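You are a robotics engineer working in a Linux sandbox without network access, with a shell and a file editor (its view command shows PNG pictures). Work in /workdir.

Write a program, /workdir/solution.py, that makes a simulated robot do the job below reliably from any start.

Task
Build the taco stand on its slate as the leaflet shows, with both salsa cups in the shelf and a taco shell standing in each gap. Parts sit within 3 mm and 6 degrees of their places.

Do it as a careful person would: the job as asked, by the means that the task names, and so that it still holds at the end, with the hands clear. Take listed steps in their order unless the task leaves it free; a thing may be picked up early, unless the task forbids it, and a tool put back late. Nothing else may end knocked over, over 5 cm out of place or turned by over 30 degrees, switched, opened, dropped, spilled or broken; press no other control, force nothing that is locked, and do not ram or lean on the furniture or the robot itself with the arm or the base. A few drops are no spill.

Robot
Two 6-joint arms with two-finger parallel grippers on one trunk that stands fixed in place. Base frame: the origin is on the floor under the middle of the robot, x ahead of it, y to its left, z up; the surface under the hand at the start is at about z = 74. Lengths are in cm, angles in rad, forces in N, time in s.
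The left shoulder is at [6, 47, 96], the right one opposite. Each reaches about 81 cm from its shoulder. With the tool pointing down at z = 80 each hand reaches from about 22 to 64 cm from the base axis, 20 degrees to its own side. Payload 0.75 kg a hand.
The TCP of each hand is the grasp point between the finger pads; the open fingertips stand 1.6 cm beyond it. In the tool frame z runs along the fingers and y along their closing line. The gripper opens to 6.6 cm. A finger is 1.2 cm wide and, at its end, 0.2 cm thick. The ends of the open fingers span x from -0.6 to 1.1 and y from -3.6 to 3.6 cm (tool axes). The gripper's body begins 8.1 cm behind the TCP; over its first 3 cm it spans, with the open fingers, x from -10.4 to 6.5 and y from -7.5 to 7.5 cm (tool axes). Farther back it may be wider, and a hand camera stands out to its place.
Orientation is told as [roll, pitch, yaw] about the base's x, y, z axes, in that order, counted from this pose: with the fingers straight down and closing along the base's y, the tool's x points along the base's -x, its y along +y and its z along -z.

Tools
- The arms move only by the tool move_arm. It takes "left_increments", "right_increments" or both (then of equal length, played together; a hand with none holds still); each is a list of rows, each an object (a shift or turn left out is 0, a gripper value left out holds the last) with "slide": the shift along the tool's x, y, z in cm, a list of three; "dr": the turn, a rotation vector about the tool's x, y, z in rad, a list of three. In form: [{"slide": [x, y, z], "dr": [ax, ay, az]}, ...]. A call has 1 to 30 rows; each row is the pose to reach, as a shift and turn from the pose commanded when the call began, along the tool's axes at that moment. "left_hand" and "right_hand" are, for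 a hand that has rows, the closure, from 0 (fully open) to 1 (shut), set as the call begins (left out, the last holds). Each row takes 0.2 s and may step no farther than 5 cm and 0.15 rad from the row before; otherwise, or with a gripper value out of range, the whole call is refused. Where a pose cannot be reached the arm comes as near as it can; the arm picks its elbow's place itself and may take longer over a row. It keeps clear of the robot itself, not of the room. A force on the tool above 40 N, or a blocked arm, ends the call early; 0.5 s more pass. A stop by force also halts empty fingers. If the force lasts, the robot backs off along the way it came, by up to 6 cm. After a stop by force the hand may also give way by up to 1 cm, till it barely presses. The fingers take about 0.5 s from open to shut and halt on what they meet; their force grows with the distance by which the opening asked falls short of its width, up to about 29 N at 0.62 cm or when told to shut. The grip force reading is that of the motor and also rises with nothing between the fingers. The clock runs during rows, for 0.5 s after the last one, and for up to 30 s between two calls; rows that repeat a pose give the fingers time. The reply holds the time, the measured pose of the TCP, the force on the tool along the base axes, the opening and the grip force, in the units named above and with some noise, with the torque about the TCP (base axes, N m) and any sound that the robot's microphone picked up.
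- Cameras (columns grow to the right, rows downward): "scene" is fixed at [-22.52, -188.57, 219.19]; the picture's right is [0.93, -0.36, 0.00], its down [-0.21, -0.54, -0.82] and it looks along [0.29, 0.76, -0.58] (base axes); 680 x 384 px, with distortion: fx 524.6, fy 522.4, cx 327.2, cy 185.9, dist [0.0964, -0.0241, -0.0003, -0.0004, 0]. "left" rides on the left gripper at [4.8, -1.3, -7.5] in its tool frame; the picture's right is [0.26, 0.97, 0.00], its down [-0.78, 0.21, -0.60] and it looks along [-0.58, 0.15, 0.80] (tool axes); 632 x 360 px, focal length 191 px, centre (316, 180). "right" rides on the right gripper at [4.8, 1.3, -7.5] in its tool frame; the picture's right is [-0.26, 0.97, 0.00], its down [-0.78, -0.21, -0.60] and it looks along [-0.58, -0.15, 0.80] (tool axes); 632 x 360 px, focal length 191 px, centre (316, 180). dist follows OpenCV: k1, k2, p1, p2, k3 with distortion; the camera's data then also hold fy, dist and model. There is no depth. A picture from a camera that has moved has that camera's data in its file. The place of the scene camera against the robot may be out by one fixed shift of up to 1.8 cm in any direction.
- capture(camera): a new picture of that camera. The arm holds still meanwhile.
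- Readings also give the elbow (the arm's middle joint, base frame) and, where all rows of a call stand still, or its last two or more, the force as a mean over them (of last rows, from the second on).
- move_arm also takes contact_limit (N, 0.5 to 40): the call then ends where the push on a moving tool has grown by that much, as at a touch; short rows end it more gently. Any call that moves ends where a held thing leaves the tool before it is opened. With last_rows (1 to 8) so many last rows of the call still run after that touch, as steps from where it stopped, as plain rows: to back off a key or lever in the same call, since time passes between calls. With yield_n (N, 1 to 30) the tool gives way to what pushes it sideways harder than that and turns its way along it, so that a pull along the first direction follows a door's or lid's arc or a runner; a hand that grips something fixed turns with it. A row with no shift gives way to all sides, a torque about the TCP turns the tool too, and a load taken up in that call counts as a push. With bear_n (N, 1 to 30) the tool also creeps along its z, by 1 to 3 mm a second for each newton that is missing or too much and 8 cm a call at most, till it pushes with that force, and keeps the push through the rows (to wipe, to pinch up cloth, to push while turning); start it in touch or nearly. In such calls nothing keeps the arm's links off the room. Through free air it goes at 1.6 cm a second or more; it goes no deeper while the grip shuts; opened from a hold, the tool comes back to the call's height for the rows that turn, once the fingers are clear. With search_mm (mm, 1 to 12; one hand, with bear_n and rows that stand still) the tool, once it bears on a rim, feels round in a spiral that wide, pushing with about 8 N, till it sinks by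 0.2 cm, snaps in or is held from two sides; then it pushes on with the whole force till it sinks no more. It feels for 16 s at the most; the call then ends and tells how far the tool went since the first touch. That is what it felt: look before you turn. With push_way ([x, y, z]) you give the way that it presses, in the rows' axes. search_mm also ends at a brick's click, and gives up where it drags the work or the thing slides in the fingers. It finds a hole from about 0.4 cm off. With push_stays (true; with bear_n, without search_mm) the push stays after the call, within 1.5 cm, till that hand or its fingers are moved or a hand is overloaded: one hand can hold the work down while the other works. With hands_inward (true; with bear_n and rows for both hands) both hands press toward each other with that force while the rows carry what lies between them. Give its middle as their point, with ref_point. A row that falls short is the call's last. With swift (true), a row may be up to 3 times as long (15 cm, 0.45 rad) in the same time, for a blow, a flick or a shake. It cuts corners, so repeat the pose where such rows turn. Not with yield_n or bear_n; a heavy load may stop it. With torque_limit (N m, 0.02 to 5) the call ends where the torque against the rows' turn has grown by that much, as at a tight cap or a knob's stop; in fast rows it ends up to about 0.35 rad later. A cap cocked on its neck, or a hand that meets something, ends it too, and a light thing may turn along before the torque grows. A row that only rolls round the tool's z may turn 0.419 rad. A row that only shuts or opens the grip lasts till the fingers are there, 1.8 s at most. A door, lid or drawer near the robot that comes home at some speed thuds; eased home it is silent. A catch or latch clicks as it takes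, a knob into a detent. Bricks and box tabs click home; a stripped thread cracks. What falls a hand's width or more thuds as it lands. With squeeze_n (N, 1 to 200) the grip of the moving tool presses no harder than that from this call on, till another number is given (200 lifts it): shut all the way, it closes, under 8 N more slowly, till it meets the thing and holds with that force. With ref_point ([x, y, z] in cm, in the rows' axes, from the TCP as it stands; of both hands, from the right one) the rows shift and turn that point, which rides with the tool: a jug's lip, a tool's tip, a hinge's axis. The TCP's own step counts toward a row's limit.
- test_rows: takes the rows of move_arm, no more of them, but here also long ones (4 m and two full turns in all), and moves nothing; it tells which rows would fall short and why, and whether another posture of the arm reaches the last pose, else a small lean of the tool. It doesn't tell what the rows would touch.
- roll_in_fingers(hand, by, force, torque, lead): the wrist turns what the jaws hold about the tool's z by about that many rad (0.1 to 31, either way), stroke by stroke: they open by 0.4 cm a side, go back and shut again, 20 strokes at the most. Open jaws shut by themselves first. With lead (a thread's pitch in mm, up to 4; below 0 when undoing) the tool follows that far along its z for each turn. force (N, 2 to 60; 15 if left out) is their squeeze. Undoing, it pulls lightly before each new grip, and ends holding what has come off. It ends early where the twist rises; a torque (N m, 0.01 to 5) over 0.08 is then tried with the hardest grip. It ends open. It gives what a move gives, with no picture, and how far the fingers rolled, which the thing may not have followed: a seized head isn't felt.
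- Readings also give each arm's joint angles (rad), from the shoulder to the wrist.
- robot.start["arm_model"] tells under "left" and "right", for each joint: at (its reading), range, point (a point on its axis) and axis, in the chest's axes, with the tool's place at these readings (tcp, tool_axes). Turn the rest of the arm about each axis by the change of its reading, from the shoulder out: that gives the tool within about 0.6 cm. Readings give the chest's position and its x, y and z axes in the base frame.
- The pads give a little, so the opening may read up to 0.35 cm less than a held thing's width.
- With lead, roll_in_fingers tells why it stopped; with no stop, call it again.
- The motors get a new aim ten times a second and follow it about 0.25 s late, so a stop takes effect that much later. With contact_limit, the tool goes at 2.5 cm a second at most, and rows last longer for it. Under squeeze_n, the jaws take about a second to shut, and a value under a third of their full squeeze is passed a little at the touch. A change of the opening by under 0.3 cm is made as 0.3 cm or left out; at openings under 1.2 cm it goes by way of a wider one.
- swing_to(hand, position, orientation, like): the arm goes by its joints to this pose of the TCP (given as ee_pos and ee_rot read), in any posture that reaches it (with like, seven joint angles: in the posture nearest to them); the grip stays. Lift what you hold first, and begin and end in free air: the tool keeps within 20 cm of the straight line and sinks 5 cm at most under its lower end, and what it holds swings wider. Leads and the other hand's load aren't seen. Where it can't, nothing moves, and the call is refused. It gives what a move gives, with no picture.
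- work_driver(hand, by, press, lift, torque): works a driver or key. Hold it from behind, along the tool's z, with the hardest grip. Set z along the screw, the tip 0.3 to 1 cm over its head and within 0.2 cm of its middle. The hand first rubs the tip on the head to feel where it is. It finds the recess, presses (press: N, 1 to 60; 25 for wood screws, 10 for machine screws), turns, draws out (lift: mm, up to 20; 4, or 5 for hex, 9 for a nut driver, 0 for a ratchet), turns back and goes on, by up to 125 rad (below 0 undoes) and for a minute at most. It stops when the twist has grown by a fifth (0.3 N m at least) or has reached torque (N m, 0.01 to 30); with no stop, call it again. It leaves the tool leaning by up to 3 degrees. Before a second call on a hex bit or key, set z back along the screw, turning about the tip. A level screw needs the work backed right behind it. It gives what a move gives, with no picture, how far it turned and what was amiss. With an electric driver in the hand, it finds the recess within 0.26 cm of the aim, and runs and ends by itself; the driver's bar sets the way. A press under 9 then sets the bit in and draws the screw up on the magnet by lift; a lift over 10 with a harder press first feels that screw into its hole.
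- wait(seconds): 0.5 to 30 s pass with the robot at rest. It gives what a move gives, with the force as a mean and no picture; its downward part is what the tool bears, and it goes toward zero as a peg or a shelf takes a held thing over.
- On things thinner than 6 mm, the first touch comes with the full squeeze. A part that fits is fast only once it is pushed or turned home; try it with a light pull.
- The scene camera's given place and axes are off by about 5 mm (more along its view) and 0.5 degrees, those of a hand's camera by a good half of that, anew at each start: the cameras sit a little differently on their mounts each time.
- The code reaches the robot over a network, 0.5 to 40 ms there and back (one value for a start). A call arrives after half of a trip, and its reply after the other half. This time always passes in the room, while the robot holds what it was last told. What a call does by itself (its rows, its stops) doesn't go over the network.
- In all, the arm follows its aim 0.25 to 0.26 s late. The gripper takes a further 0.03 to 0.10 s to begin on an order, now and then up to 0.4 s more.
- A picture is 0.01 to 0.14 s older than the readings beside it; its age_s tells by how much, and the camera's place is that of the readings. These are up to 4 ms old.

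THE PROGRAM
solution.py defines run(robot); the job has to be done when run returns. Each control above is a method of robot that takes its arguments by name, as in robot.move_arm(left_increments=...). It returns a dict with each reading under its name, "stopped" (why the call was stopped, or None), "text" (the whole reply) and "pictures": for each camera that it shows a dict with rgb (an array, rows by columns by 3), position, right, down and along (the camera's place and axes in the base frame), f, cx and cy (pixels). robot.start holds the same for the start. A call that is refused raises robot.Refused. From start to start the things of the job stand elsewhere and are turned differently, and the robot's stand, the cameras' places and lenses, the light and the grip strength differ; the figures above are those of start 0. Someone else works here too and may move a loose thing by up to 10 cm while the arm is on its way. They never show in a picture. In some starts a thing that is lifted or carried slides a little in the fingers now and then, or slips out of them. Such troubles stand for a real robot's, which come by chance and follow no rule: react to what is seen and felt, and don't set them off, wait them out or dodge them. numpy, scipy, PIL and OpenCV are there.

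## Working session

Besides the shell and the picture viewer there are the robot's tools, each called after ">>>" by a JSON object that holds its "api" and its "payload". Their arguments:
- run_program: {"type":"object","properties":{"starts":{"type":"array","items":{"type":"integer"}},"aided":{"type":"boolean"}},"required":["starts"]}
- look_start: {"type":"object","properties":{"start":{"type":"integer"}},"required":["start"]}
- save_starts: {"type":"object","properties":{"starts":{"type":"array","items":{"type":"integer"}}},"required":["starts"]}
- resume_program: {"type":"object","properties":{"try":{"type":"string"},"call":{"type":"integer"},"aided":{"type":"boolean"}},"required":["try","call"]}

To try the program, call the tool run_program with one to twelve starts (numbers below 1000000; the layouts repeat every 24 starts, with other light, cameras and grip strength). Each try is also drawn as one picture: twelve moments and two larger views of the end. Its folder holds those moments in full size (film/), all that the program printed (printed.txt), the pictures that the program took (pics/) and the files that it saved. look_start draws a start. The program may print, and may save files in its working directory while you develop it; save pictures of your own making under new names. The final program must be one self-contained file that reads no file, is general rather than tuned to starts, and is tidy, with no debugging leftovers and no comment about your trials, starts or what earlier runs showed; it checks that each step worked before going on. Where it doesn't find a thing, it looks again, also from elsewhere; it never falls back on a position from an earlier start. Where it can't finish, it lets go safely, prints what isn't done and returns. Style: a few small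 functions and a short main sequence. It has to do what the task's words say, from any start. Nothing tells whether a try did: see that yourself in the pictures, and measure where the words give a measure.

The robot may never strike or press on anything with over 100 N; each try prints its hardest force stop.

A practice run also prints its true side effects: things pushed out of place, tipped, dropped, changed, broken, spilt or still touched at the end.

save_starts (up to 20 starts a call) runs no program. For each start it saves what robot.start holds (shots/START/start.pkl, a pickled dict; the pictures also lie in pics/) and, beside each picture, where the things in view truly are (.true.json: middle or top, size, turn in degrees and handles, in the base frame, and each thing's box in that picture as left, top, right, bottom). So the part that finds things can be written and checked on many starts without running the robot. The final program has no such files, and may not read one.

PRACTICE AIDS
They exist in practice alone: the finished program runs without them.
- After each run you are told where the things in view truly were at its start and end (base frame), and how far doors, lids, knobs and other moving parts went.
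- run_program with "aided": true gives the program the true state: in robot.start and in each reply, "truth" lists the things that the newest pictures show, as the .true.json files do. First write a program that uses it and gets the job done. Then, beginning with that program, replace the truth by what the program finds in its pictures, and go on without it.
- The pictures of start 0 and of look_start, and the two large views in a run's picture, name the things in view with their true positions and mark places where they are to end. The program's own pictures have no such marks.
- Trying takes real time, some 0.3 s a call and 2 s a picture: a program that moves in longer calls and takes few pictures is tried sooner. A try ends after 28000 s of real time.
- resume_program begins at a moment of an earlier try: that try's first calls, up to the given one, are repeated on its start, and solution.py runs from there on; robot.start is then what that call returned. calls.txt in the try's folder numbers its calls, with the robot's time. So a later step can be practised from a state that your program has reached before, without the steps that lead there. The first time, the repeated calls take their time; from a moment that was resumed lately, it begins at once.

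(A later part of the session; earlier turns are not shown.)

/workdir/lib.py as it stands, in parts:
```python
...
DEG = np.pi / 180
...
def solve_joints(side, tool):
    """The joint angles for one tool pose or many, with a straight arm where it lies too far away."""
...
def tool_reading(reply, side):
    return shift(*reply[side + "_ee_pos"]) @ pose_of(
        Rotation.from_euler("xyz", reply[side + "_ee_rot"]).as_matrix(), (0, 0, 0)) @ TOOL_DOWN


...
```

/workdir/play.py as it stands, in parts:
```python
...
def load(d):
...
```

```bash
cd /workdir && grep -v 'look' runs/014_start71/notes.txt | awk -F'[][ ]' '($2>=662 && $2<=689) || ($2>=840 && $2<=902)' | cut -c1-130 | head -75; python - <<'EOF'
from lib import *
import pickle
np.set_printoptions(precision=2,suppress=True,linewidth=220,floatmode='fixed',sign=' ')
L=pickle.load(open('runs/014_start71/log.pkl','rb'))
for k in range(679,690):
    n,kw,r=L[k]
    if n=='capture': print(k,kw,[(t['centre'],t['yaw'],t['tilt']) for t in r['truth'] if t['name'] in('taco shell',) and abs(t['centre'][1]+9)<2])
    else: print(k,r['right_ee_pos'],np.array(r['right_ee_rot'])/DEG,r['right_gripper_width'],solve_joints('right',tool_reading(r,'right'))/DEG)
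EOF
```

```text
[662 1130s] shut shell right off [0.01 -0.03 -0.09] [-0.08 0.04 0.1 ] width 0.13 F [-2.1 -0.7 0.8]
[667 1137s] off [-0.09 -0.4 3.17] [-1.69 -0.12 -1.02] TRUE [-0.08 -0.27 3.02] err [-0.01 -0.03 0.15] tilt 1
[670 1140s] off [-0.18 0.06 0.86] [0.18 0.09 -0.09] TRUE [-0.17 0.12 0.72] err [-0. -0.06 0.14] tilt 1
[671 1142s] press [0. 0. 0.22] w 0.00 [-0.07 -0.03 0.2 ] [-0.16 0.01 -0.12] F [-0.3 0.2 1.9]
[674 1142s] off [-0.22 -0.1 0.16] [-0.09 0.02 -0.14] TRUE [-0.23 -0.1 0.12] err [0.01 0.01 0.04] tilt 0
[675 1144s] centre [0.22 0.1 -0.04] -> [-0.12 -0.01 0.43] [0.12 -0.14 -0.12]
[676 1146s] centre [0.12 0.01 -0.31] -> [-0.18 -0.05 0.45] [0.13 0.04 -0.12]
[677 1148s] centre [0.18 0.05 -0.33] -> [-0.08 -0.01 0.17] [0.13 0.04 -0.29]
[678 1149s] centre [0.08 0.01 -0.05] -> [-0.07 0.05 0.12] [0.25 0.09 -0.2 ]
[682 1149s] off [-0.09 0.17 0.16] [1.59 0.4 -1.54] TRUE [-0.15 0.02 0.02] err [0.08 0.06 0.14] tilt 1
[683 1151s] centre [0.09 -0.17 -0.04] -> [0.03 -0.09 0.24] [0.93 0.5 -1.47]
[684 1152s] centre [-0.03 0.09 -0.12] -> [-0.01 -0.08 0.16] [0.94 0.62 -1.47]
[685 1153s] centre [0.01 0.08 -0.04] -> [-0.01 -0.03 0.17] [1.06 0.73 -1.39]
[689 1157s] SET shell [-0.19 -0.31 0.11] [-0.66 1.01 -0.06] TRUE [-0.18 -0.3 0.02] err [0.04 0.02 0.09] tilt 0
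[840 1408s] shut shell right off [-0.04 -0.02 -0.11] [0.21 -0.17 0.14] width 0.13 F [7.7 -0.7 4.8]
[847 1425s] off [0.85 0.48 3.42] [0.49 -9.28 -0.89] TRUE [0.38 0.53 3.32] err [-0.02 -0.07 0.07] tilt 9
[850 1428s] off [0.18 0.26 0.84] [0.15 0.03 0.08] TRUE [0.23 0.29 0.82] err [-0.04 -0.04 0.02] tilt 0
[853 1430s] off [0.18 0.12 0.69] [-0.15 0.04 0.05] TRUE [0.25 0.19 0.62] err [-0.06 -0.07 0.07] tilt 0
[856 1432s] off [0.22 0.23 0.63] [0.29 -0.27 -0.05] TRUE [0.23 0.29 0.62] err [-0.02 -0.08 0.02] tilt 0
[857 1433s] press [0. 0. 0.22] w 0.00 [0.06 0.19 0.61] [0.4 -0.24 0.05] F [9.7 6. 0.2]
[858 1434s] press [-0.03 -0.09 0.22] w 0.00 [0.09 -0.05 0.33] [0.06 -0.22 0.11] F [10.5 6.8 -0.2]
[861 1435s] off [0.28 -0.01 0.06] [0.02 -0.25 -0.08] TRUE [0.3 -0. 0.02] err [-0.03 -0.01 0.04] tilt 0
[862 1437s] centre [-0.28 0.01 0.06] -> [0.42 0.11 0.98] [0.39 -0.77 -0.12]
[864 1437s] off [0.54 0.17 0.96] [0.44 -0.96 -0.21] TRUE [0.57 0.16 0.92] err [-0.08 -0.02 0.04] tilt 1
[867 1439s] off [0.37 0.15 1.32] [0.43 -0.46 0.02] TRUE [0.47 0.14 1.32] err [-0.12 -0.01 -0. ] tilt 0
[870 1441s] off [0.12 -0.09 0.56] [-0.2 0.36 -0.23] TRUE [0.2 -0.02 0.52] err [-0.06 -0.05 0.04] tilt 0
[871 1442s] press [0. 0. 0.22] w 0.00 [0.04 -0.13 0.25] [-0.09 0.06 0.04] F [11.1 5.7 -1. ]
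[874 1443s] off [0.21 -0.1 0.08] [-0.19 0.11 -0.13] TRUE [0.32 -0.1 0.02] err [-0.1 0.01 0.06] tilt 0
[875 1445s] centre [-0.21 0.1 0.04] -> [0.23 0.16 0.8 ] [0.16 -0.36 -0.19]
[876 1447s] centre [-0.23 -0.16 -0.68] -> [0.04 0. 0.2 ] [-0.63 -0.4 -0.19]
[877 1448s] centre [-0.04 -0. -0.08] -> [0.14 -0.01 0.37] [-0.69 -0.63 -0.24]
[878 1450s] centre [-0.14 0.01 -0.25] -> [-0.02 0.05 0.11] [-0.91 -0.68 -0.09]
[880 1450s] off [0.17 0.09 0.1 ] [-0.84 -0.73 -0.2 ] TRUE [0.15 0.17 0.02] err [-0.02 -0.03 0.08] tilt 1
[881 1452s] centre [-0.17 -0.09 0.02] -> [0.23 0.25 1.19] [-0.67 -1.35 -0.17]
[884 1454s] off [-0.12 0.02 0.47] [-0.22 0.6 -0.09] TRUE [-0.12 0.01 0.42] err [0.03 0.02 0.05] tilt 0
[885 1455s] press [0. 0. 0.22] w 0.00 [0.05 -0. 0.44] [-0.05 -0.01 -0.11] F [9.5 4.2 -0.2]
[888 1456s] off [0.11 0.02 0.21] [-0.18 -0.03 -0.21] TRUE [0.08 0.05 0.12] err [0.03 -0.02 0.1 ] tilt 0
[889 1457s] centre [-0.11 -0.02 -0.09] -> [0.15 0.12 0.95] [-0.13 -0.51 -0.22]
[891 1457s] off [0.31 0.2 0.98] [0. -0.74 -0.3 ] TRUE [0.25 0.19 0.92] err [0.02 0.01 0.06] tilt 1
[894 1459s] off [-0.04 0.14 0.84] [-0.06 0.18 0.03] TRUE [-0.04 0.13 0.72] err [0.01 0.02 0.12] tilt 0
[895 1461s] press [0. 0. 0.22] w 0.00 [0.04 0.06 0.62] [0.08 -0.26 0.21] F [7.2 2.4 -0.5]
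[896 1462s] press [-0.02 -0.03 0.22] w 0.00 [-0.03 -0.04 0.18] [-0.15 0.04 0.12] F [1.1 0.7 0.7]
[899 1462s] off [0.16 0.08 0.59] [-0.13 0.11 0.09] TRUE [0.18 0.07 0.52] err [-0.01 0.02 0.07] tilt 1
[900 1464s] centre [-0.16 -0.08 -0.47] -> [0.27 0.1 1.07] [-0.17 -0.59 0.08]
[902 1464s] off [0.43 0.17 1.1 ] [-0.14 -0.65 -0.02] TRUE [0.47 0.14 1.02] err [-0.07 0.04 0.08] tilt 1
[902 1464s] TROUBLE the shell does not go in
679 {'camera': 'left'} [([54.3, -9.2, 81.3], 77.0, 1)]
680 {'camera': 'right'} [([54.3, -9.2, 81.3], 77.0, 1)]
681 {'camera': 'left'} [([54.3, -9.2, 81.3], 77.0, 1)]
682 {'camera': 'right'} [([54.3, -9.2, 81.3], 77.0, 1)]
683 [53.27, -10.2, 84.4] [ -8.59  15.70 162.61] 0.13 [  40.73   46.44   60.92  -10.15   57.32 -118.72]
684 [53.29, -10.21, 84.32] [ -8.59  15.81 162.61] 0.13 [  40.75   46.48   61.02  -10.29   57.13 -118.63]
685 [53.27, -10.25, 84.33] [ -8.48  15.93 162.72] 0.13 [  40.77   46.39   61.17  -10.45   57.09 -118.63]
686 [53.3, -10.26, 84.35] [ -8.48  15.99 162.66] 1.25 [  40.77   46.40   61.12  -10.52   57.11 -118.55]
687 [52.66, -10.55, 88.13] [ -8.37  15.99 162.66] 1.25 [  41.00   42.41   61.10  -10.22   61.20 -119.10]
688 {'camera': 'left'} [([54.4, -8.9, 81.3], 77.0, 0)]
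689 {'camera': 'right'} [([54.4, -8.9, 81.3], 77.0, 0)]
```

```bash
cd /workdir && ls && wc -l src/* && cat dev.sh && cat src/a_geometry.py src/b_models.py
```

```text
__pycache__
armlib.py
ba14.pkl
bias.py
build.sh
cams14.pkl
col.py
cupfit.py
deck.py
dev.sh
devlog.py
dims.py
errm.py
exp1.py
exp2.py
fake.py
fin.py
fing.py
fing2.py
fit1.py
fit2.py
fo.py
kin.py
lag.py
lib.py
logs.py
mk.sh
mont.py
ov.py
pics
play.py
rel.py
rel2.py
rp.py
rpl.py
runs
shots
show.py
solution.py
src
start0
sv.py
t1.py
t2.py
t3.py
t4.py
t5.py
t6.py
t7.py
t8.py
t9.py
tb.sh
tl.sh
tmp
tour.py
tour14.pkl
truth.py
vis0.py
  201 src/a_geometry.py
  167 src/b_models.py
  122 src/c_world.py
  224 src/d_vision.py
  216 src/e_hand.py
  248 src/f_find.py
  199 src/g_plan.py
   44 src/h_seats.py
  259 src/i_skills.py
  147 src/z_main.py
 1827 total
#!/bin/bash
# development build
cd /workdir; cat src/[a-z]_*.py > lib.py; echo -e "\nLIMIT=14\ndef note(*a): pass\ndef dev_views(v): pass\ndef dev_true(f): return ''\ndef dev_check(w): return ''\ndef dev_review(w): pass" >> lib.py
cat src/[a-z]_*.py devlog.py $1 > solution.py; python -m py_compile solution.py
"""Builds the taco stand: rails, dividers, shelf, salsa cups and taco shells.

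The hand cameras are matched against models of the parts. One Kalman filter holds the places
of the parts and the errors of both arms, so every picture refines both. Each part is picked,
passed to the other hand where the reach asks for it, lined up under both cameras, set in,
and checked. Lengths are in cm, angles in rad, poses are 4 x 4 matrices.
"""
from collections import defaultdict, namedtuple
from itertools import islice, product

import cv2
import numpy as np
from scipy.spatial import ConvexHull, cKDTree
from scipy.spatial.transform import Rotation

DEG = np.pi / 180
EYE = np.eye(4)


class Trouble(Exception):
    """A step did not work out."""


# ---------------------------------------------------------------- poses

def shift(x=0.0, y=0.0, z=0.0):
    T = np.eye(4)
    T[:3, 3] = x, y, z
    return T


def turn(axis, angle):
    i, j = {"x": (1, 2), "y": (2, 0), "z": (0, 1)}[axis]
    T = EYE + np.zeros(np.shape(angle) + (1, 1))
    T[..., i, i] = T[..., j, j] = np.cos(angle)
    T[..., j, i] = np.sin(angle)
    T[..., i, j] = -T[..., j, i]
    return T


def pose_of(axes, point):
    T = shift(*point)
    T[:3, :3] = Rotation.from_matrix(axes).as_matrix()
    return T


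def inverse(T):
    out = np.eye(4)
    out[:3, :3] = T[:3, :3].T
    out[:3, 3] = -T[:3, :3].T @ T[:3, 3]
    return out


def apply(T, points):
    return points @ T[:3, :3].T + T[:3, 3]


def from_twist(twist):
    T = shift(*twist[:3])
    T[:3, :3] = cv2.Rodrigues(np.array(twist[3:], float))[0]
    return T


def to_twist(T):
    return np.r_[T[:3, 3], Rotation.from_matrix(T[:3, :3]).as_rotvec()]


def adjoint(T):
    """Takes a twist in the frame T to the frame in which T is given."""
    A = np.zeros((6, 6))
    A[:3, :3] = A[3:, 3:] = T[:3, :3]
    A[:3, 3:] = np.cross(T[:3, 3], T[:3, :3].T).T
    return A


def blend(A, B, share):
    return A @ from_twist(share * to_twist(inverse(A) @ B))


def norm(vectors):
    return np.linalg.norm(vectors, axis=-1)


def unit(vectors):
    return vectors / (norm(vectors)[..., None] + 1e-12)


def angle_between(A, B):
    return norm(to_twist(inverse(A) @ B)[3:])


def distance_between(A, B):
    return norm(A[:3, 3] - B[:3, 3])


def spread(x, y, z, about_x, about_y, about_z):
    """A pose covariance from standard deviations in cm and degrees."""
    return np.diag(np.square([x, y, z, about_x * DEG, about_y * DEG, about_z * DEG]))


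# ---------------------------------------------------------------- solids

class Prism:
    """An outline with holes, drawn out along z. Its paint is the brightness of top and side faces,
    then red and blue against green, all as logarithms of the ratio to the table."""

    def __init__(self, loops, low, high, paint, frame=EYE):
        self.loops = [np.array(loop, float) for loop in loops]
        self.paint, self.frame = np.array(paint), frame
        self.low = np.r_[self.loops[0].min(0) - 1e-3, low]
        self.high = np.r_[self.loops[0].max(0) + 1e-3, high]
        self.corners = np.concatenate(self.loops)
        self.sides = np.concatenate([np.roll(loop, -1, 0) - loop for loop in self.loops])
        self.normals = unit(np.c_[self.sides[:, 1], -self.sides[:, 0], np.zeros(len(self.sides))])

    def edges(self):
        """Rows of: both ends of an edge and the normals of its two faces."""
        count = len(self.corners)
        before = np.concatenate([np.roll(n, 1, 0) for n in np.split(self.normals, np.cumsum(list(map(len, self.loops)))[:-1])])
        a0, b0, a1, b1 = (apply(self.frame, np.c_[xy, np.full(count, z)])
                          for z in (self.low[2], self.high[2]) for xy in (self.corners, self.corners + self.sides))
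        side, before, up = (n @ self.frame[:3, :3].T for n in (self.normals, before, np.tile([0, 0, 1.0], (count, 1))))
        return np.concatenate([np.stack(e, 1) for e in ((a0, b0, side, -up), (a1, b1, side, up), (a0, a1, side, before))])

    def points(self, step):
        """Points on the edges and the flat faces."""
        lines = [np.linspace(a, b, int(norm(b - a) / step) + 2)[:-1] for a, b in self.edges()[:, :2]]
        grid = np.array(list(product(*(np.arange(a + step, b, 1.5 * step) for a, b in zip(self.low[:2], self.high[:2])))))
        inside = [p for p in grid if sum(cv2.pointPolygonTest(loop.astype(np.float32), tuple(p), False) > 0
                                         for loop in self.loops) == 1]
        faces = [apply(self.frame, np.array([[*p, z] for p in inside]).reshape(-1, 3)) for z in (self.low[2], self.high[2])]
        return np.concatenate(lines + faces)

    def hit(self, T, origin, rays):
        """Which rays meet the prism, how far away, and how much the face there looks upward."""
        T = T @ self.frame
        start, rays = apply(inverse(T), origin), rays @ T[:3, :3] + 1e-10
        t0, t1 = (self.low - start) / rays, (self.high - start) / rays
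        enter, leave = np.minimum(t0, t1).max(1).clip(0), np.maximum(t0, t1).min(1)
        index = np.flatnonzero(enter < leave)
        if not len(index):
            return index, enter[index], enter[index]
        rays, enter, offset = rays[index], enter[index], self.corners - start[:2]
        across = rays[:, :1] * self.sides[:, 1] - rays[:, 1:2] * self.sides[:, 0] + 1e-14
        t = (offset[:, 0] * self.sides[:, 1] - offset[:, 1] * self.sides[:, 0]) / across
        along = (offset[:, 0] * rays[:, 1:2] - offset[:, 1] * rays[:, :1]) / across
        crossed = (along >= 0) & (along < 1) & (t > enter[:, None])
        on_cap = crossed.sum(1) % 2 == 1
        t = np.where(crossed, t, np.inf)
        distance = np.where(on_cap, enter, t.min(1))
        upward = np.where(on_cap, -np.sign(rays[:, 2]) * T[2, 2], (self.normals @ T[2, :3])[t.argmin(1)])
        met = distance <= leave[index]
        return index[met], distance[met], upward[met]


class Hull:
    """The convex hull of some corners."""

    def __init__(self, corners):
        self.corners = np.array(corners, float)
        hull = ConvexHull(self.corners)
        self.planes = np.unique(hull.equations.round(6), axis=0)
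        pairs = np.unique(np.sort(hull.simplices[:, [0, 1, 1, 2, 0, 2]].reshape(-1, 2)), axis=0)
        self.points = np.concatenate([np.linspace(a, b, int(norm(b - a)) + 2) for a, b in self.corners[pairs]])

    def distance(self, points):
        return (points @ self.planes[:, :3].T + self.planes[:, 3]).max(1)

    def entry(self, T, origin, rays, margin):
        """How far each ray goes till it meets the hull, grown by the margin."""
        height = self.planes[:, :3] @ apply(inverse(T), origin) + self.planes[:, 3] - margin
        slope = rays @ T[:3, :3] @ self.planes[:, :3].T + 1e-10
        t = -height / slope
        enter, leave = np.where(slope < 0, t, 0).max(1), np.where(slope > 0, t, np.inf).min(1)
        return np.where(enter < leave, enter, np.inf)


def rectangle(half_x, half_y, x=0.0, y=0.0):
    return np.array([[-1, -1], [1, -1], [1, 1], [-1, 1]]) * [half_x, half_y] + [x, y]


def circle(radius, x=0.0):
    angle = np.arange(24) * 15 * DEG
    return np.c_[x + radius * np.cos(angle), radius * np.sin(angle)]


def arch(half_width, foot, top, power=2.0):
    angle = np.linspace(0, np.pi, 25)
    x, z = np.sign(np.cos(angle)) * abs(np.cos(angle)) ** (2 / power), abs(np.sin(angle)) ** (2 / power)
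    return list(zip(half_width * x, foot + (top - foot) * z))


def notch(x, half_width, mouth, depth, chamfer):
    """A chamfered slot in an outline: cut upward and run through to the right, or downward and to the left."""
    way = np.sign(depth)
    half = [(half_width + chamfer, mouth), (half_width, mouth + way * chamfer), (half_width, mouth + depth)]
    return [(x - way * w, z) for w, z in half] + [(x + way * w, z) for w, z in half[::-1]]


def box(xs, ys, zs):
    return list(product(xs, ys, zs))


# ---------------------------------------------------------------- the parts
# Each has its origin in the middle of its foot and x along its length.

TABLE_Z = 74.0
SLATE_TOP, GROOVE_DEPTH, GROOVE_Y = 1.6, 0.8, 2.2
RAIL_TOP, TAB_X, TAB_TOP = 3.4, 10.8, 4.2
SLOTS = -12.9 + 4.6 * np.arange(5)
SLOT_DEPTH = 1.3
HOLE_X = 5.32
SHELL_FOOT, SHELL_HEIGHT, SHELL_LEAN = 0.91, 6.14, 0.126
UPRIGHT = turn("x", 90 * DEG)
WOOD = (-0.7, -1.2, 0.17, -0.25)


def slate_solids():
    grooves = [rectangle(14.1, 0.45, y=y)[::-1] for y in (-GROOVE_Y, GROOVE_Y)]
    return [Prism([rectangle(16, 8.5)] + grooves, 0, SLATE_TOP, (-0.39, -1.4, -0.06, 0.15)),
            Prism([rectangle(15, 4)], 0.1, SLATE_TOP - GROOVE_DEPTH, (-1.5, -1.5, -0.06, 0.15))]


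def rail_solids():
    tab = [(TAB_X + 1.2, RAIL_TOP), (TAB_X + 1.2, TAB_TOP - 0.2), (TAB_X + 1.0, TAB_TOP),
           (TAB_X - 1.0, TAB_TOP), (TAB_X - 1.2, TAB_TOP - 0.2), (TAB_X - 1.2, RAIL_TOP)]
    slots = [p for x in SLOTS[::-1] for p in notch(x, 0.35, RAIL_TOP, -SLOT_DEPTH, 0.2)]
    outline = [(-14, 0.2), (-13.8, 0), (13.8, 0), (14, 0.2), (14, RAIL_TOP)] + tab + slots + [(-14, RAIL_TOP)]
    return [Prism([outline], -0.4, 0.4, (-0.17, -0.85, 0.22, -0.3), UPRIGHT)]


def divider_solids():
    notches = [p for x in (-GROOVE_Y, GROOVE_Y) for p in notch(x, 0.46, 0, SLOT_DEPTH, 0.22)]
    outline = [(-5.6, 0)] + notches + [(5.6, 0)] + arch(5.6, 1.2, 6.8)
    return [Prism([outline], -0.3, 0.3, (-0.5, -1.0, -0.55, -0.32), UPRIGHT)]


def shelf_solids():
    holes = [loop[::-1] for s in (-1, 1) for loop in (rectangle(0.48, 1.26, s * GROOVE_Y), circle(2.1, s * HOLE_X))]
    return [Prism([rectangle(8, 2.8)] + holes, 0, 0.8, (-0.92, -1.5, 0.88, 0.03))]


def cup_solids():
    def ring(outer, inner, low, high, paint):
        return Prism([circle(outer), circle(inner)[::-1]], low, high, paint)
    wall = [ring(outer + 0.13 * k, inner + 0.13 * k, 1.6 * k, 1.6 * (k + 1), paint) for k in range(3)
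            for outer, inner, paint in ((1.7, 1.65, (-0.1, -0.1, -0.03, 0.04)), (1.65, 1.49, (-0.4, -0.4, -0.06, 0.12)))]
    return wall + [ring(2.1, 1.85, 4.8, 5, (0.15, 0.05, -0.04, 0.08)), Prism([circle(1.52)], 0, 0.1, (-0.1,) * 2 + (-0.03, 0.04)),
                   Prism([circle(1.48)], 0.1, 0.25, (-1.1, -1.1, -0.04, 0.08))]


def shell_solids():
    paint = (-0.3, -0.68, 0.2, -0.55)
    wall = [(-6.38, 0), (6.38, 0)] + arch(6.38, 1.3, SHELL_HEIGHT / np.cos(SHELL_LEAN), 1.76)
    stand = shift(y=-SHELL_FOOT) @ turn("x", 90 * DEG + SHELL_LEAN)
    return [Prism([wall], -0.18, 0, paint, turn("z", angle) @ stand) for angle in (0, np.pi)] + [
        Prism([rectangle(6.38, SHELL_FOOT - 0.1)], 0, 0.18, (-0.68, -0.68, 0.2, -0.55))]


def rack_solids(half_x, half_y, bar_x):
    return [Prism([rectangle(half_x, half_y)], 0, 0.6, WOOD)] + [
        Prism([rectangle(0.5, half_y, x)], 0.6, 1.7, WOOD) for x in (-bar_x, bar_x)]


def rest_solids():
    return [Prism([rectangle(0.58, 3.6, x)], 0, 1.2, (-0.4, -1.0, 0.17, -0.25)) for x in (-1, 1)]


def leaflet_solids():
    return [Prism([rectangle(21, 15.1, y=15.1)], -0.4, 0, (0, 0, -0.05, 0.13), turn("x", 61 * DEG))]


class Shape:
    def __init__(self, solids):
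        self.solids = solids
        self.edges = np.concatenate([solid.edges() for solid in solids])
        points = np.concatenate([solid.points(0.5) for solid in solids])
        self.points = points[np.unique((points / 0.35).round(), axis=0, return_index=True)[1]]
        self.corners = np.array(box(*zip(points.min(0), points.max(0))))
        self.middle = self.corners.mean(0)
        self.radius = norm(self.corners[0] - self.middle)
        self.hull = Hull(self.corners)
        self.feet = self.corners[::2] * [0.7, 0.7, 0]
        self.faces = ConvexHull(points).equations


SHAPES = {kind: Shape(solids) for kind, solids in {
    "slate": slate_solids(), "rail": rail_solids(), "divider": divider_solids(), "shelf": shelf_solids(),
    "cup": cup_solids(), "shell": shell_solids(), "rail rack": rack_solids(9, 3.7, 7.5),
    "divider rack": rack_solids(5, 9.2, 4.1), "shelf rest": rest_solids(), "leaflet": leaflet_solids()}.items()}

COUNTS = {"rail": 2, "divider": 5, "shelf": 1, "cup": 2, "shell": 4}
STOCK = {"rail rack": ("rail", [shift(0, y, 0.6) for y in (-2.1, 2.1)]),
         "divider rack": ("divider", [shift(0, 3.8 * k, 0.6) for k in range(-2, 3)]),
         "shelf rest": ("shelf", [shift(z=1.2)])}


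# ---------------------------------------------------------------- the robot

SHOULDERS = {"left": np.array([6, 47, 96.0]), "right": np.array([6, -47, 96.0])}
ELBOW, FOREARM, WRIST_TO_TCP = (5.955, 0, 30), 30.0, 19.97
UPPER_ARM, UPPER_BEND = np.hypot(ELBOW[0], ELBOW[2]), np.arctan2(ELBOW[0], ELBOW[2])
JOINT_LOW = np.array([-2.9, -1.7, UPPER_BEND + 0.24, -2.9, 0.22, -2.9])
JOINT_HIGH = np.array([2.9, 1.17, 2.9, 2.9, 2.1, 2.9])
JOINT_AXES = (2, 1, 1, 2, 1, 2)
TOOL_DOWN = turn("y", np.pi)
FULL_OPENING = 6.6
FINGER_TIP = np.array([0.33, 0, 1.73])
FINGER_END = box((-0.15, 0.82), (0, 0.24), (1.73,)) + [
    (-2.05, 0.53, -3.6), (1.7, 0.53, -3.6), (-1.7, 2.52, -3.6), (1.9, 2.52, -3.6)]
FINGER = [Hull(FINGER_END), Hull(FINGER_END[4:] + box((-2.6, 2.6), (0.55, 2.55), (-4.8, -5.8)) + box((-1.5, 1.5), (0.55, 2.55), (-8.1,)))]
PALM = [Hull(box((-2.4, 2.4), (-7.5, 7.5), (-8.1, -12.5))), Hull(box((-10.5, -2), (-2.4, 2.4), (-9.5, -15))),
        Hull(box((2, 6.5), (-2.6, 2.6), (-7.6, -11))), Hull(box((-3, 3), (-3.5, 3.5), (-12.5, -23)))]
FOREARM_HULL = Hull(box((-3.5, 3.5), (-3.5, 3.5), (-3, FOREARM)))
DECK = Hull(box((0, 18), (-70, 70), (75, 83.5)))
MOUNTS = {side: turn("z", way * 14.82 * DEG) @ shift(5, 0, -7.4) @ turn("y", -36.65 * DEG) @ turn("z", 90 * DEG)
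          for side, way in (("left", -1), ("right", 1))}
FOCAL, CENTRE, PICTURE = 191.2, np.array([315.5, 179.5]), np.array([632, 360])


def link_frames(side, joints):
    """The frame of each link; the last one is the tool's."""
    steps = [shift(*SHOULDERS[side]), EYE, shift(*ELBOW), shift(z=FOREARM), EYE, shift(z=WRIST_TO_TCP)]
    frames = [EYE]
    for step, axis, angle in zip(steps, JOINT_AXES, joints):
        frames.append(frames[-1] @ step @ turn("xyz"[axis], angle))
    return frames[1:]


def solve_joints(side, tool):
    """The joint angles for one tool pose or many, with a straight arm where it lies too far away."""
    x, y, z = (tool[..., :3, 3] - WRIST_TO_TCP * tool[..., :3, 2] - SHOULDERS[side]).T
    bend = np.arccos(np.clip((x * x + y * y + z * z - UPPER_ARM ** 2 - FOREARM ** 2) / (2 * UPPER_ARM * FOREARM), -1, 1))
    waist = np.arctan2(y, x)
    lift = (np.arctan2(np.hypot(x, y), z) - UPPER_BEND
            - np.arctan2(FOREARM * np.sin(bend), UPPER_ARM + FOREARM * np.cos(bend)))
    M = turn("y", -lift - bend - UPPER_BEND) @ turn("z", -waist) @ tool
    return np.array([waist, lift, bend + UPPER_BEND, np.arctan2(M[..., 1, 2], M[..., 0, 2]),
                     np.arccos(np.clip(M[..., 2, 2], -1, 1)), np.arctan2(M[..., 2, 1], -M[..., 2, 0])]).T


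def joint_lags(side, joints):
    """How far the command runs ahead of each joint: to bear the arm's weight, and to beat friction."""
    links = np.array(link_frames(side, joints))
    at, axes = links[:, :3, 3], links[range(6), :3, JOINT_AXES]
    gripper = at[3] + links[5, :3, :3] @ [-0.6, 0, 8]
    moments = [0.775 * at[2] + 0.375 * at[3] + 0.85 * gripper - 2 * at[1], 0.85 * (gripper - at[3])]
    shoulder, wrist = 0.0981 * np.sum(np.cross(moments, [0, 0, -1]) * axes[[1, 3]], 1)
    return (np.array([0, 0.13 - 0.18 * shoulder, 0, -1.13 * wrist, 0, 0]) * DEG,
            np.array([0.12, 0.56 + 0.08 * shoulder, 0.33, 0.16, 0.14, 0.16]) * DEG)


def finger_frames(opening):
    return [np.diag([1, way, 1, 1.0]) @ shift(y=opening / 2) for way in (1, -1)]


def gripper_hulls(tool, opening):
    return ([(hull, tool @ frame) for frame in finger_frames(opening) for hull in FINGER]
            + [(hull, tool) for hull in PALM])


def tool_reading(reply, side):
    return shift(*reply[side + "_ee_pos"]) @ pose_of(
        Rotation.from_euler("xyz", reply[side + "_ee_rot"]).as_matrix(), (0, 0, 0)) @ TOOL_DOWN


def camera_reading(picture):
    return pose_of(np.c_[picture["right"], picture["down"], picture["along"]], picture["position"])
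```

```bash
cd /workdir && cat src/c_world.py src/d_vision.py
```

```text
# ---------------------------------------------------------------- what is known about the room

class Frame:
    """An uncertain pose that rides on a parent frame. It takes six places in the world's covariance."""

    def __init__(self, world, parent, local, doubt):
        self.world, self.block = world, slice(len(world.cov), len(world.cov) + 6)
        world.cov = np.pad(world.cov, (0, 6))
        world.frames.append(self)
        self.reset(parent, local, doubt)

    def reset(self, parent, local, doubt):
        self.parent, self.local = parent, local
        self.world.cov[self.block] = self.world.cov[:, self.block] = 0
        self.loosen(doubt)

    def attach(self, parent, doubt):
        self.reset(parent, (inverse(parent.pose()) if parent else EYE) @ self.pose(), doubt)

    def loosen(self, doubt, axes=None):
        """Adds a doubt, told in the frame's own axes or in these."""
        A = np.eye(6) if axes is None else adjoint(inverse(self.pose()) @ axes)
        self.world.cov[self.block, self.block] += A @ doubt @ A.T

    def fade(self, keep, doubt):
        self.local = blend(EYE, self.local, keep)
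        self.world.cov[self.block] *= keep
        self.world.cov[:, self.block] *= keep
        self.loosen((1 - keep ** 2) * doubt)

    def pose(self):
        return self.parent.pose() @ self.local if self.parent else self.local

    def motions(self):
        return adjoint(self.pose())

    def jacobian(self):
        J = self.parent.jacobian() if self.parent else np.zeros((6, len(self.world.cov)))
        J[:, self.block] = self.motions()
        return J

    def correct(self, step):
        self.local = self.local @ from_twist(step)


class Linkage(Frame):
    """An arm's six joints: what they read, and by how much they truly differ from that."""

    def __init__(self, world, base, side, doubt):
        super().__init__(world, base, EYE, doubt)
        self.side, self.reading, self.offsets = side, np.zeros(6), np.zeros(6)

    def links(self, joints=None):
        joints = self.reading if joints is None else joints
        return [self.parent.pose() @ frame for frame in link_frames(self.side, joints + self.offsets)]

    def pose(self):
        return self.links()[-1]

    def motions(self):
        links = np.array(self.links())
        axes = links[range(6), :3, JOINT_AXES]
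        return np.c_[np.cross(links[:, :3, 3], axes), axes].T

    def correct(self, step):
        self.offsets = self.offsets + step


class Thing(Frame):
    def __init__(self, world, kind, parent, local, doubt):
        super().__init__(world, parent, local, doubt)
        self.kind, self.shape, self.seat = kind, SHAPES[kind], None
        world.things.append(self)

    def body(self):
        return self.shape, self.pose()

    def points(self):
        return apply(self.pose(), self.shape.points)

    def middle(self):
        return apply(self.pose(), self.shape.middle)

    def unsettle(self, doubt):
        """Adds a doubt that is told in the room's axes, about the point under the thing's middle."""
        self.loosen(doubt, shift(*self.middle()[:2], self.points()[:, 2].min()))


class World:
    def __init__(self):
        self.cov, self.frames, self.things, self.hands, self.slate = np.zeros((0, 0)), [], [], [], None

    def all(self, kind):
        return [thing for thing in self.things if thing.kind == kind]

    def without(self, *things):
        return [thing for thing in self.things if thing not in things]

    def riders(self, support):
        return [thing for thing in self.things if thing.parent is support]

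    def forget(self, thing):
        """Gives up what is known of a thing's place, and of a rack that it leaves empty."""
        self.things = self.without(thing)
        if thing.parent in self.things and thing.parent.kind in STOCK and not self.riders(thing.parent):
            self.things = self.without(thing.parent)

    def relation(self, frame, other):
        """How the frame moves against the other one with each unknown, and the covariance of that."""
        G = adjoint(inverse(frame.pose())) @ (frame.jacobian() - other.jacobian())
        return G, G @ self.cov @ G.T

    def absorb(self, G, doubt, twist, information):
        """Kalman update with a relation that was found to be off by the twist."""
        cross = self.cov @ G.T
        step = cross @ np.linalg.solve(doubt, twist)
        self.cov -= cross @ np.linalg.solve(np.eye(6) + information @ doubt, information) @ cross.T
        self.cov = (self.cov + self.cov.T) / 2
        for frame in self.frames:
            frame.correct(step[frame.block])


# ---------------------------------------------------------------- matching models to a picture

Edges = namedtuple("Edges", "points pixels normals contrast")
Match = namedtuple("Match", "twist information quality count")
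TO_PAINT = np.array([[0, 1, 0], [1, -1, 0], [0, -1, 1.0]])
CHROMA_WEIGHT = np.array([1, 2.5, 2.5])
MODEL_DOUBT = spread(0.015, 0.015, 0.015, 0.08, 0.08, 0.08)
GROUP_DOUBT = spread(0.15, 0.15, 0.15, 1, 1, 1)
GOOD_MATCH = defaultdict(lambda: 0.42, cup=0.3, rail=0.3, slate=0.47)


def project(camera, points):
    local = apply(inverse(camera), points)
    return CENTRE + FOCAL * local[..., :2] / local[..., 2:].clip(0.5)


def rays_through(camera, pixels):
    return unit(np.c_[(pixels - CENTRE) / FOCAL, np.ones(len(pixels))] @ camera[:3, :3].T)


def in_picture(pixels, border=3):
    return np.all((pixels > border) & (pixels < PICTURE - 1 - border), -1)


def cast(bodies, origin, rays):
    """The distance to the first of the bodies along each ray, and the paint seen there."""
    nearest, paint = np.full(len(rays), np.inf), np.zeros((len(rays), 3))
    for shape, T in bodies:
        towards = apply(T, shape.middle) - origin
        near = np.flatnonzero(towards @ towards - (rays @ towards) ** 2 < shape.radius ** 2)
        for solid in shape.solids if len(near) else []:
            index, distance, upward = solid.hit(T, origin, rays[near])
            closer = distance < nearest[near[index]]
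            index = near[index[closer]]
            top, side = solid.paint[:2]
            nearest[index], paint[index] = distance[closer], solid.paint[1:]
            paint[index, 0] += (top - side) * upward[closer].clip(0)
    return nearest, paint


def robot_distance(hulls, origin, rays):
    return np.min([hull.entry(T, origin, rays, margin) for hull, T, margin in hulls], 0)


def outline_points(shape, T, origin, most):
    """Evenly spread points on those edges of a body that may show, with the edges' directions."""
    ends, faces = apply(T, shape.edges[:, :2]), shape.edges[:, 2:] @ T[:3, :3].T
    facing = np.sum((origin - ends[:, :1]) * faces, 2) > 0
    ends = ends[facing.any(1) & ((np.sum(faces[:, 0] * faces[:, 1], 1) < 0.9) | ~facing.all(1))]
    sizes = np.r_[0, np.cumsum(FOCAL * norm(unit(ends[:, 1] - origin) - unit(ends[:, 0] - origin)))]
    place = np.interp(np.arange(1, sizes[-1], max(2.5, sizes[-1] / most)), sizes, np.arange(len(sizes)))
    ends = ends[place.astype(int)]
    return ends[:, 0] + (place % 1)[:, None] * (ends[:, 1] - ends[:, 0]), unit(ends[:, 1] - ends[:, 0])


def visible_edges(camera, targets, bodies, hulls):
    """Where the camera should see edges of the targets, and the change of paint across them."""
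    origin = camera[:3, 3]
    points, ways = map(np.concatenate, zip(*(outline_points(*body, origin, 900 / len(targets) ** 0.5) for body in targets)))
    pixels = project(camera, points)
    keep = in_picture(pixels) & ((points - origin) @ camera[:3, 2] > 1)
    points, ways, pixels = points[keep], ways[keep], pixels[keep]
    rays = unit(points - origin)
    keep = np.minimum(cast(bodies, origin, rays)[0], robot_distance(hulls, origin, rays)) > norm(points - origin) - 0.05
    points, ways, pixels = points[keep], ways[keep], pixels[keep]
    normals = unit(project(camera, points + 0.01 * ways) - pixels)[:, ::-1] * [1, -1]
    sides = [cast(bodies, origin, rays_through(camera, pixels + way * 0.8 * normals))[1] for way in (1, -1)]
    contrast = (sides[0] - sides[1]) * CHROMA_WEIGHT
    return Edges(*(values[norm(contrast) > 0.15] for values in (points, pixels, normals, contrast)))


def edge_jacobian(camera, frame, edges):
    """How far each edge moves along its normal, in pixels, with a twist of the frame."""
    local = apply(inverse(camera), edges.points)
    slope = np.c_[edges.normals, -np.sum(edges.normals * local[:, :2], 1) / local[:, 2]] * FOCAL / local[:, 2:]
    slope = slope @ camera[:3, :3].T @ frame[:3, :3]
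    return np.c_[slope, np.cross(apply(inverse(frame), edges.points), slope)]


def edge_response(rgb, edges, reach, window):
    """Across each edge in half pixels: the strength of the expected change of paint, and a score from 0 to 1."""
    line = edges.pixels[:, None] + edges.normals[:, None] * np.arange(-reach - 1, reach + 1.1, 0.5)[:, None]
    beside = edges.normals[:, None, ::-1] * [1, -1]
    colour = sum(cv2.remap(rgb, (line + k * beside).astype(np.float32), None, cv2.INTER_LINEAR,
                           borderMode=cv2.BORDER_REPLICATE) for k in (-1, 0, 1)) / 3
    change = (colour[:, 4:] - colour[:, :-4]) / (cv2.blur(colour, (window, 1))[:, 2:-2] + 6) @ TO_PAINT.T * CHROMA_WEIGHT
    strength = np.sum(change * unit(edges.contrast)[:, None], 2).clip(0)
    agreement = strength ** 2 / (np.sum(change ** 2, 2) + 1e-4)
    return strength, strength / (strength + 0.08 + 0.05 * norm(edges.contrast)[:, None]) * agreement


def coarse_step(rgb, edges, J, twist, doubt, leeway, blur):
    """Searches widely for the twist that brings most edges onto matching ones in the picture."""
    reach = int(min(4 * blur + 2, 45))
    score = cv2.GaussianBlur(edge_response(rgb, edges, reach, 13)[1], (0, 1), blur / 2 + 0.6)
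    random, mean, strictness = np.random.default_rng(0), np.zeros(6), np.linalg.inv(doubt)
    for _ in range(6):
        steps = mean + random.standard_normal((700, 6)) @ np.linalg.cholesky(leeway).T
        columns = np.clip(np.rint(2 * (steps @ J.T + reach)).astype(int), 0, 4 * reach)
        unlikely = np.sum((twist + steps) @ strictness * (twist + steps), 1)
        best = steps[np.argsort(0.002 * unlikely - score[np.arange(len(J)), columns].mean(1))[:50]]
        mean, leeway = best.mean(0), 1.3 * np.cov(best.T) + 0.02 * leeway
    return mean


def fine_step(rgb, edges, J, twist, doubt):
    """Least squares onto the nearest matching edges."""
    strength, score = edge_response(rgb, edges, 4, 41)
    before, here, after = strength[:, :-2], strength[:, 1:-1], strength[:, 2:]
    places = np.arange(-3.5, 3.6, 0.5) + 0.25 * ((before - after) / (before - 2 * here + after - 1e-9)).clip(-1, 1)
    peaks = score[:, 1:-1] * ((here >= before) & (here > after))
    step, strictness, rows = np.zeros(6), np.linalg.inv(doubt), np.arange(len(J))
    for width in (2.0, 1.5, 1.0, 1.0, 1.0):
        weights = peaks * np.exp(-0.5 * ((places - (J @ step)[:, None]) / width) ** 2)
        weight, place = weights.max(1), places[rows, weights.argmax(1)]
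        information = J.T @ (J * weight[:, None])
        step = np.linalg.solve(information + strictness, J.T @ (weight * place) - strictness @ twist)
    return step, information, np.average(weight, weights=norm(edges.contrast).clip(0, 1) ** 2)


def match_edges(rgb, camera, frame, doubt, edges_after):
    """Finds the twist of a frame that fits the picture; edges_after(motion) gives the edges that ride with it."""
    twist, leeway, found = np.zeros(6), doubt, None
    for _ in range(7):
        moved = frame @ from_twist(twist)
        edges = edges_after(moved @ inverse(frame))
        if len(edges.points) < 15:
            return None
        edges = Edges(*(values[::len(edges.points) // 300 + 1] for values in edges))
        J = edge_jacobian(camera, moved, edges)
        blur = np.sqrt(np.mean(np.sum(J @ leeway * J, 1)))
        if blur > 1.3 and not found:
            step = coarse_step(rgb, edges, J, twist, doubt, leeway, blur)
            leeway = np.linalg.inv(np.linalg.inv(leeway) + J.T @ J / len(J) * 40 / blur ** 2)
            twist = to_twist(from_twist(twist) @ from_twist(step))
            continue
        step, information, quality = fine_step(rgb, edges, J, twist, doubt)
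        twist = to_twist(from_twist(twist) @ from_twist(step))
        found = Match(twist, information, quality, len(J))
        if np.std(J @ step) < 0.4:
            break
    return found


class View:
    """A picture of a hand camera, with the readings of both arms at its time."""

    def __init__(self, hand, picture):
        self.hand, self.world, self.rgb = hand, hand.world, picture["rgb"].astype(np.float32)
        hand.assume(solve_joints(hand.side, camera_reading(picture) @ inverse(MOUNTS[hand.side])), hand.opening)
        self.readings = [(h, h.joints, h.opening) for h in self.world.hands]
        self.matches = {}
        self.recall()

    def recall(self):
        for hand, joints, opening in self.readings:
            hand.assume(joints, opening)
        self.settle()
        return self

    def settle(self):
        self.camera = self.hand.camera.pose()
        self.hulls = [(hull, T, 0.12) for hull, T in self.hand.hulls()[:4]] + [
            (hull, T, 0.4) for hand in self.world.hands if hand is not self.hand for hull, T in hand.hulls()]

    def match(self, frame, targets, others, doubt):
        def edges_after(motion):
            moved = [(shape, motion @ T) for shape, T in targets]
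            return visible_edges(self.camera, moved, moved + others, self.hulls)
        return match_edges(self.rgb, self.camera, frame, doubt, edges_after)

    def refine(self, things, model_doubt):
        """Matches things that move with the first of them, and takes a good match into the world."""
        G, doubt = self.world.relation(things[0], self.hand.camera)
        others = [thing.body() for thing in self.world.without(*things)]
        found = self.match(things[0].pose(), [thing.body() for thing in things], others, doubt + model_doubt)
        if found and found.quality > GOOD_MATCH[things[-1].kind]:
            self.world.absorb(G, doubt + model_doubt, found.twist, found.information)
            self.settle()
        return found

    def study(self, things=None):
        """Goes through the things in view, the surest and largest first."""
        def rank(thing):
            doubt = self.world.relation(thing, self.hand.camera)[1]
            seen = in_picture(project(self.camera, thing.points()[::20])).mean()
            return -seen * thing.shape.radius / np.sqrt(np.trace(doubt[:3, :3]) + 25 * np.trace(doubt[3:, 3:]))
        for thing in sorted(things or [thing for thing in self.world.things if thing.kind != "leaflet"], key=rank):
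            riders = self.world.riders(thing)
            if riders and np.trace(self.world.relation(thing, self.hand.camera)[1]) > 0.2:
                self.refine([thing] + riders, GROUP_DOUBT)
            self.matches[thing] = self.refine([thing], MODEL_DOUBT)
        return self

    def shows(self, thing):
        found = self.matches.get(thing)
        return bool(found and found.quality > GOOD_MATCH[thing.kind])

    def find_fingers(self):
        """Finds how the camera sits on its mount, from the outline of the fingers."""
        tool = self.hand.tool.pose()

        def edges_after(motion):
            parts = []
            for frame in finger_frames(self.hand.opening):
                corners = apply(motion @ tool @ frame, FINGER[0].corners)
                pixels = project(self.camera, corners)
                ring = ConvexHull(pixels).vertices
                for a, b in zip(ring, np.roll(ring, -1)):
                    tip, root = sorted((a, b))
                    if tip < 4 and norm(pixels[a] - pixels[b]) > 8:
                        points = corners[tip] + np.linspace(0.1, 0.7, 20 if root >= 4 else 6)[:, None] * (corners[root] - corners[tip])
                        outward = unit(pixels[b] - pixels[a])[::-1] * [1, -1]
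                        parts.append((points, project(self.camera, points), np.tile(outward, (len(points), 1)),
                                      np.tile([1.0, 0, 0], (len(points), 1))))
            return Edges(*map(np.concatenate, zip(*parts)))
        G, doubt = self.world.relation(self.hand.tool, self.hand.camera)
        found = match_edges(self.rgb, self.camera, tool, doubt + MODEL_DOUBT, edges_after)
        if found and found.quality > 0.5:
            self.world.absorb(G, doubt + MODEL_DOUBT, found.twist, found.information)
            self.settle()
        return found
```

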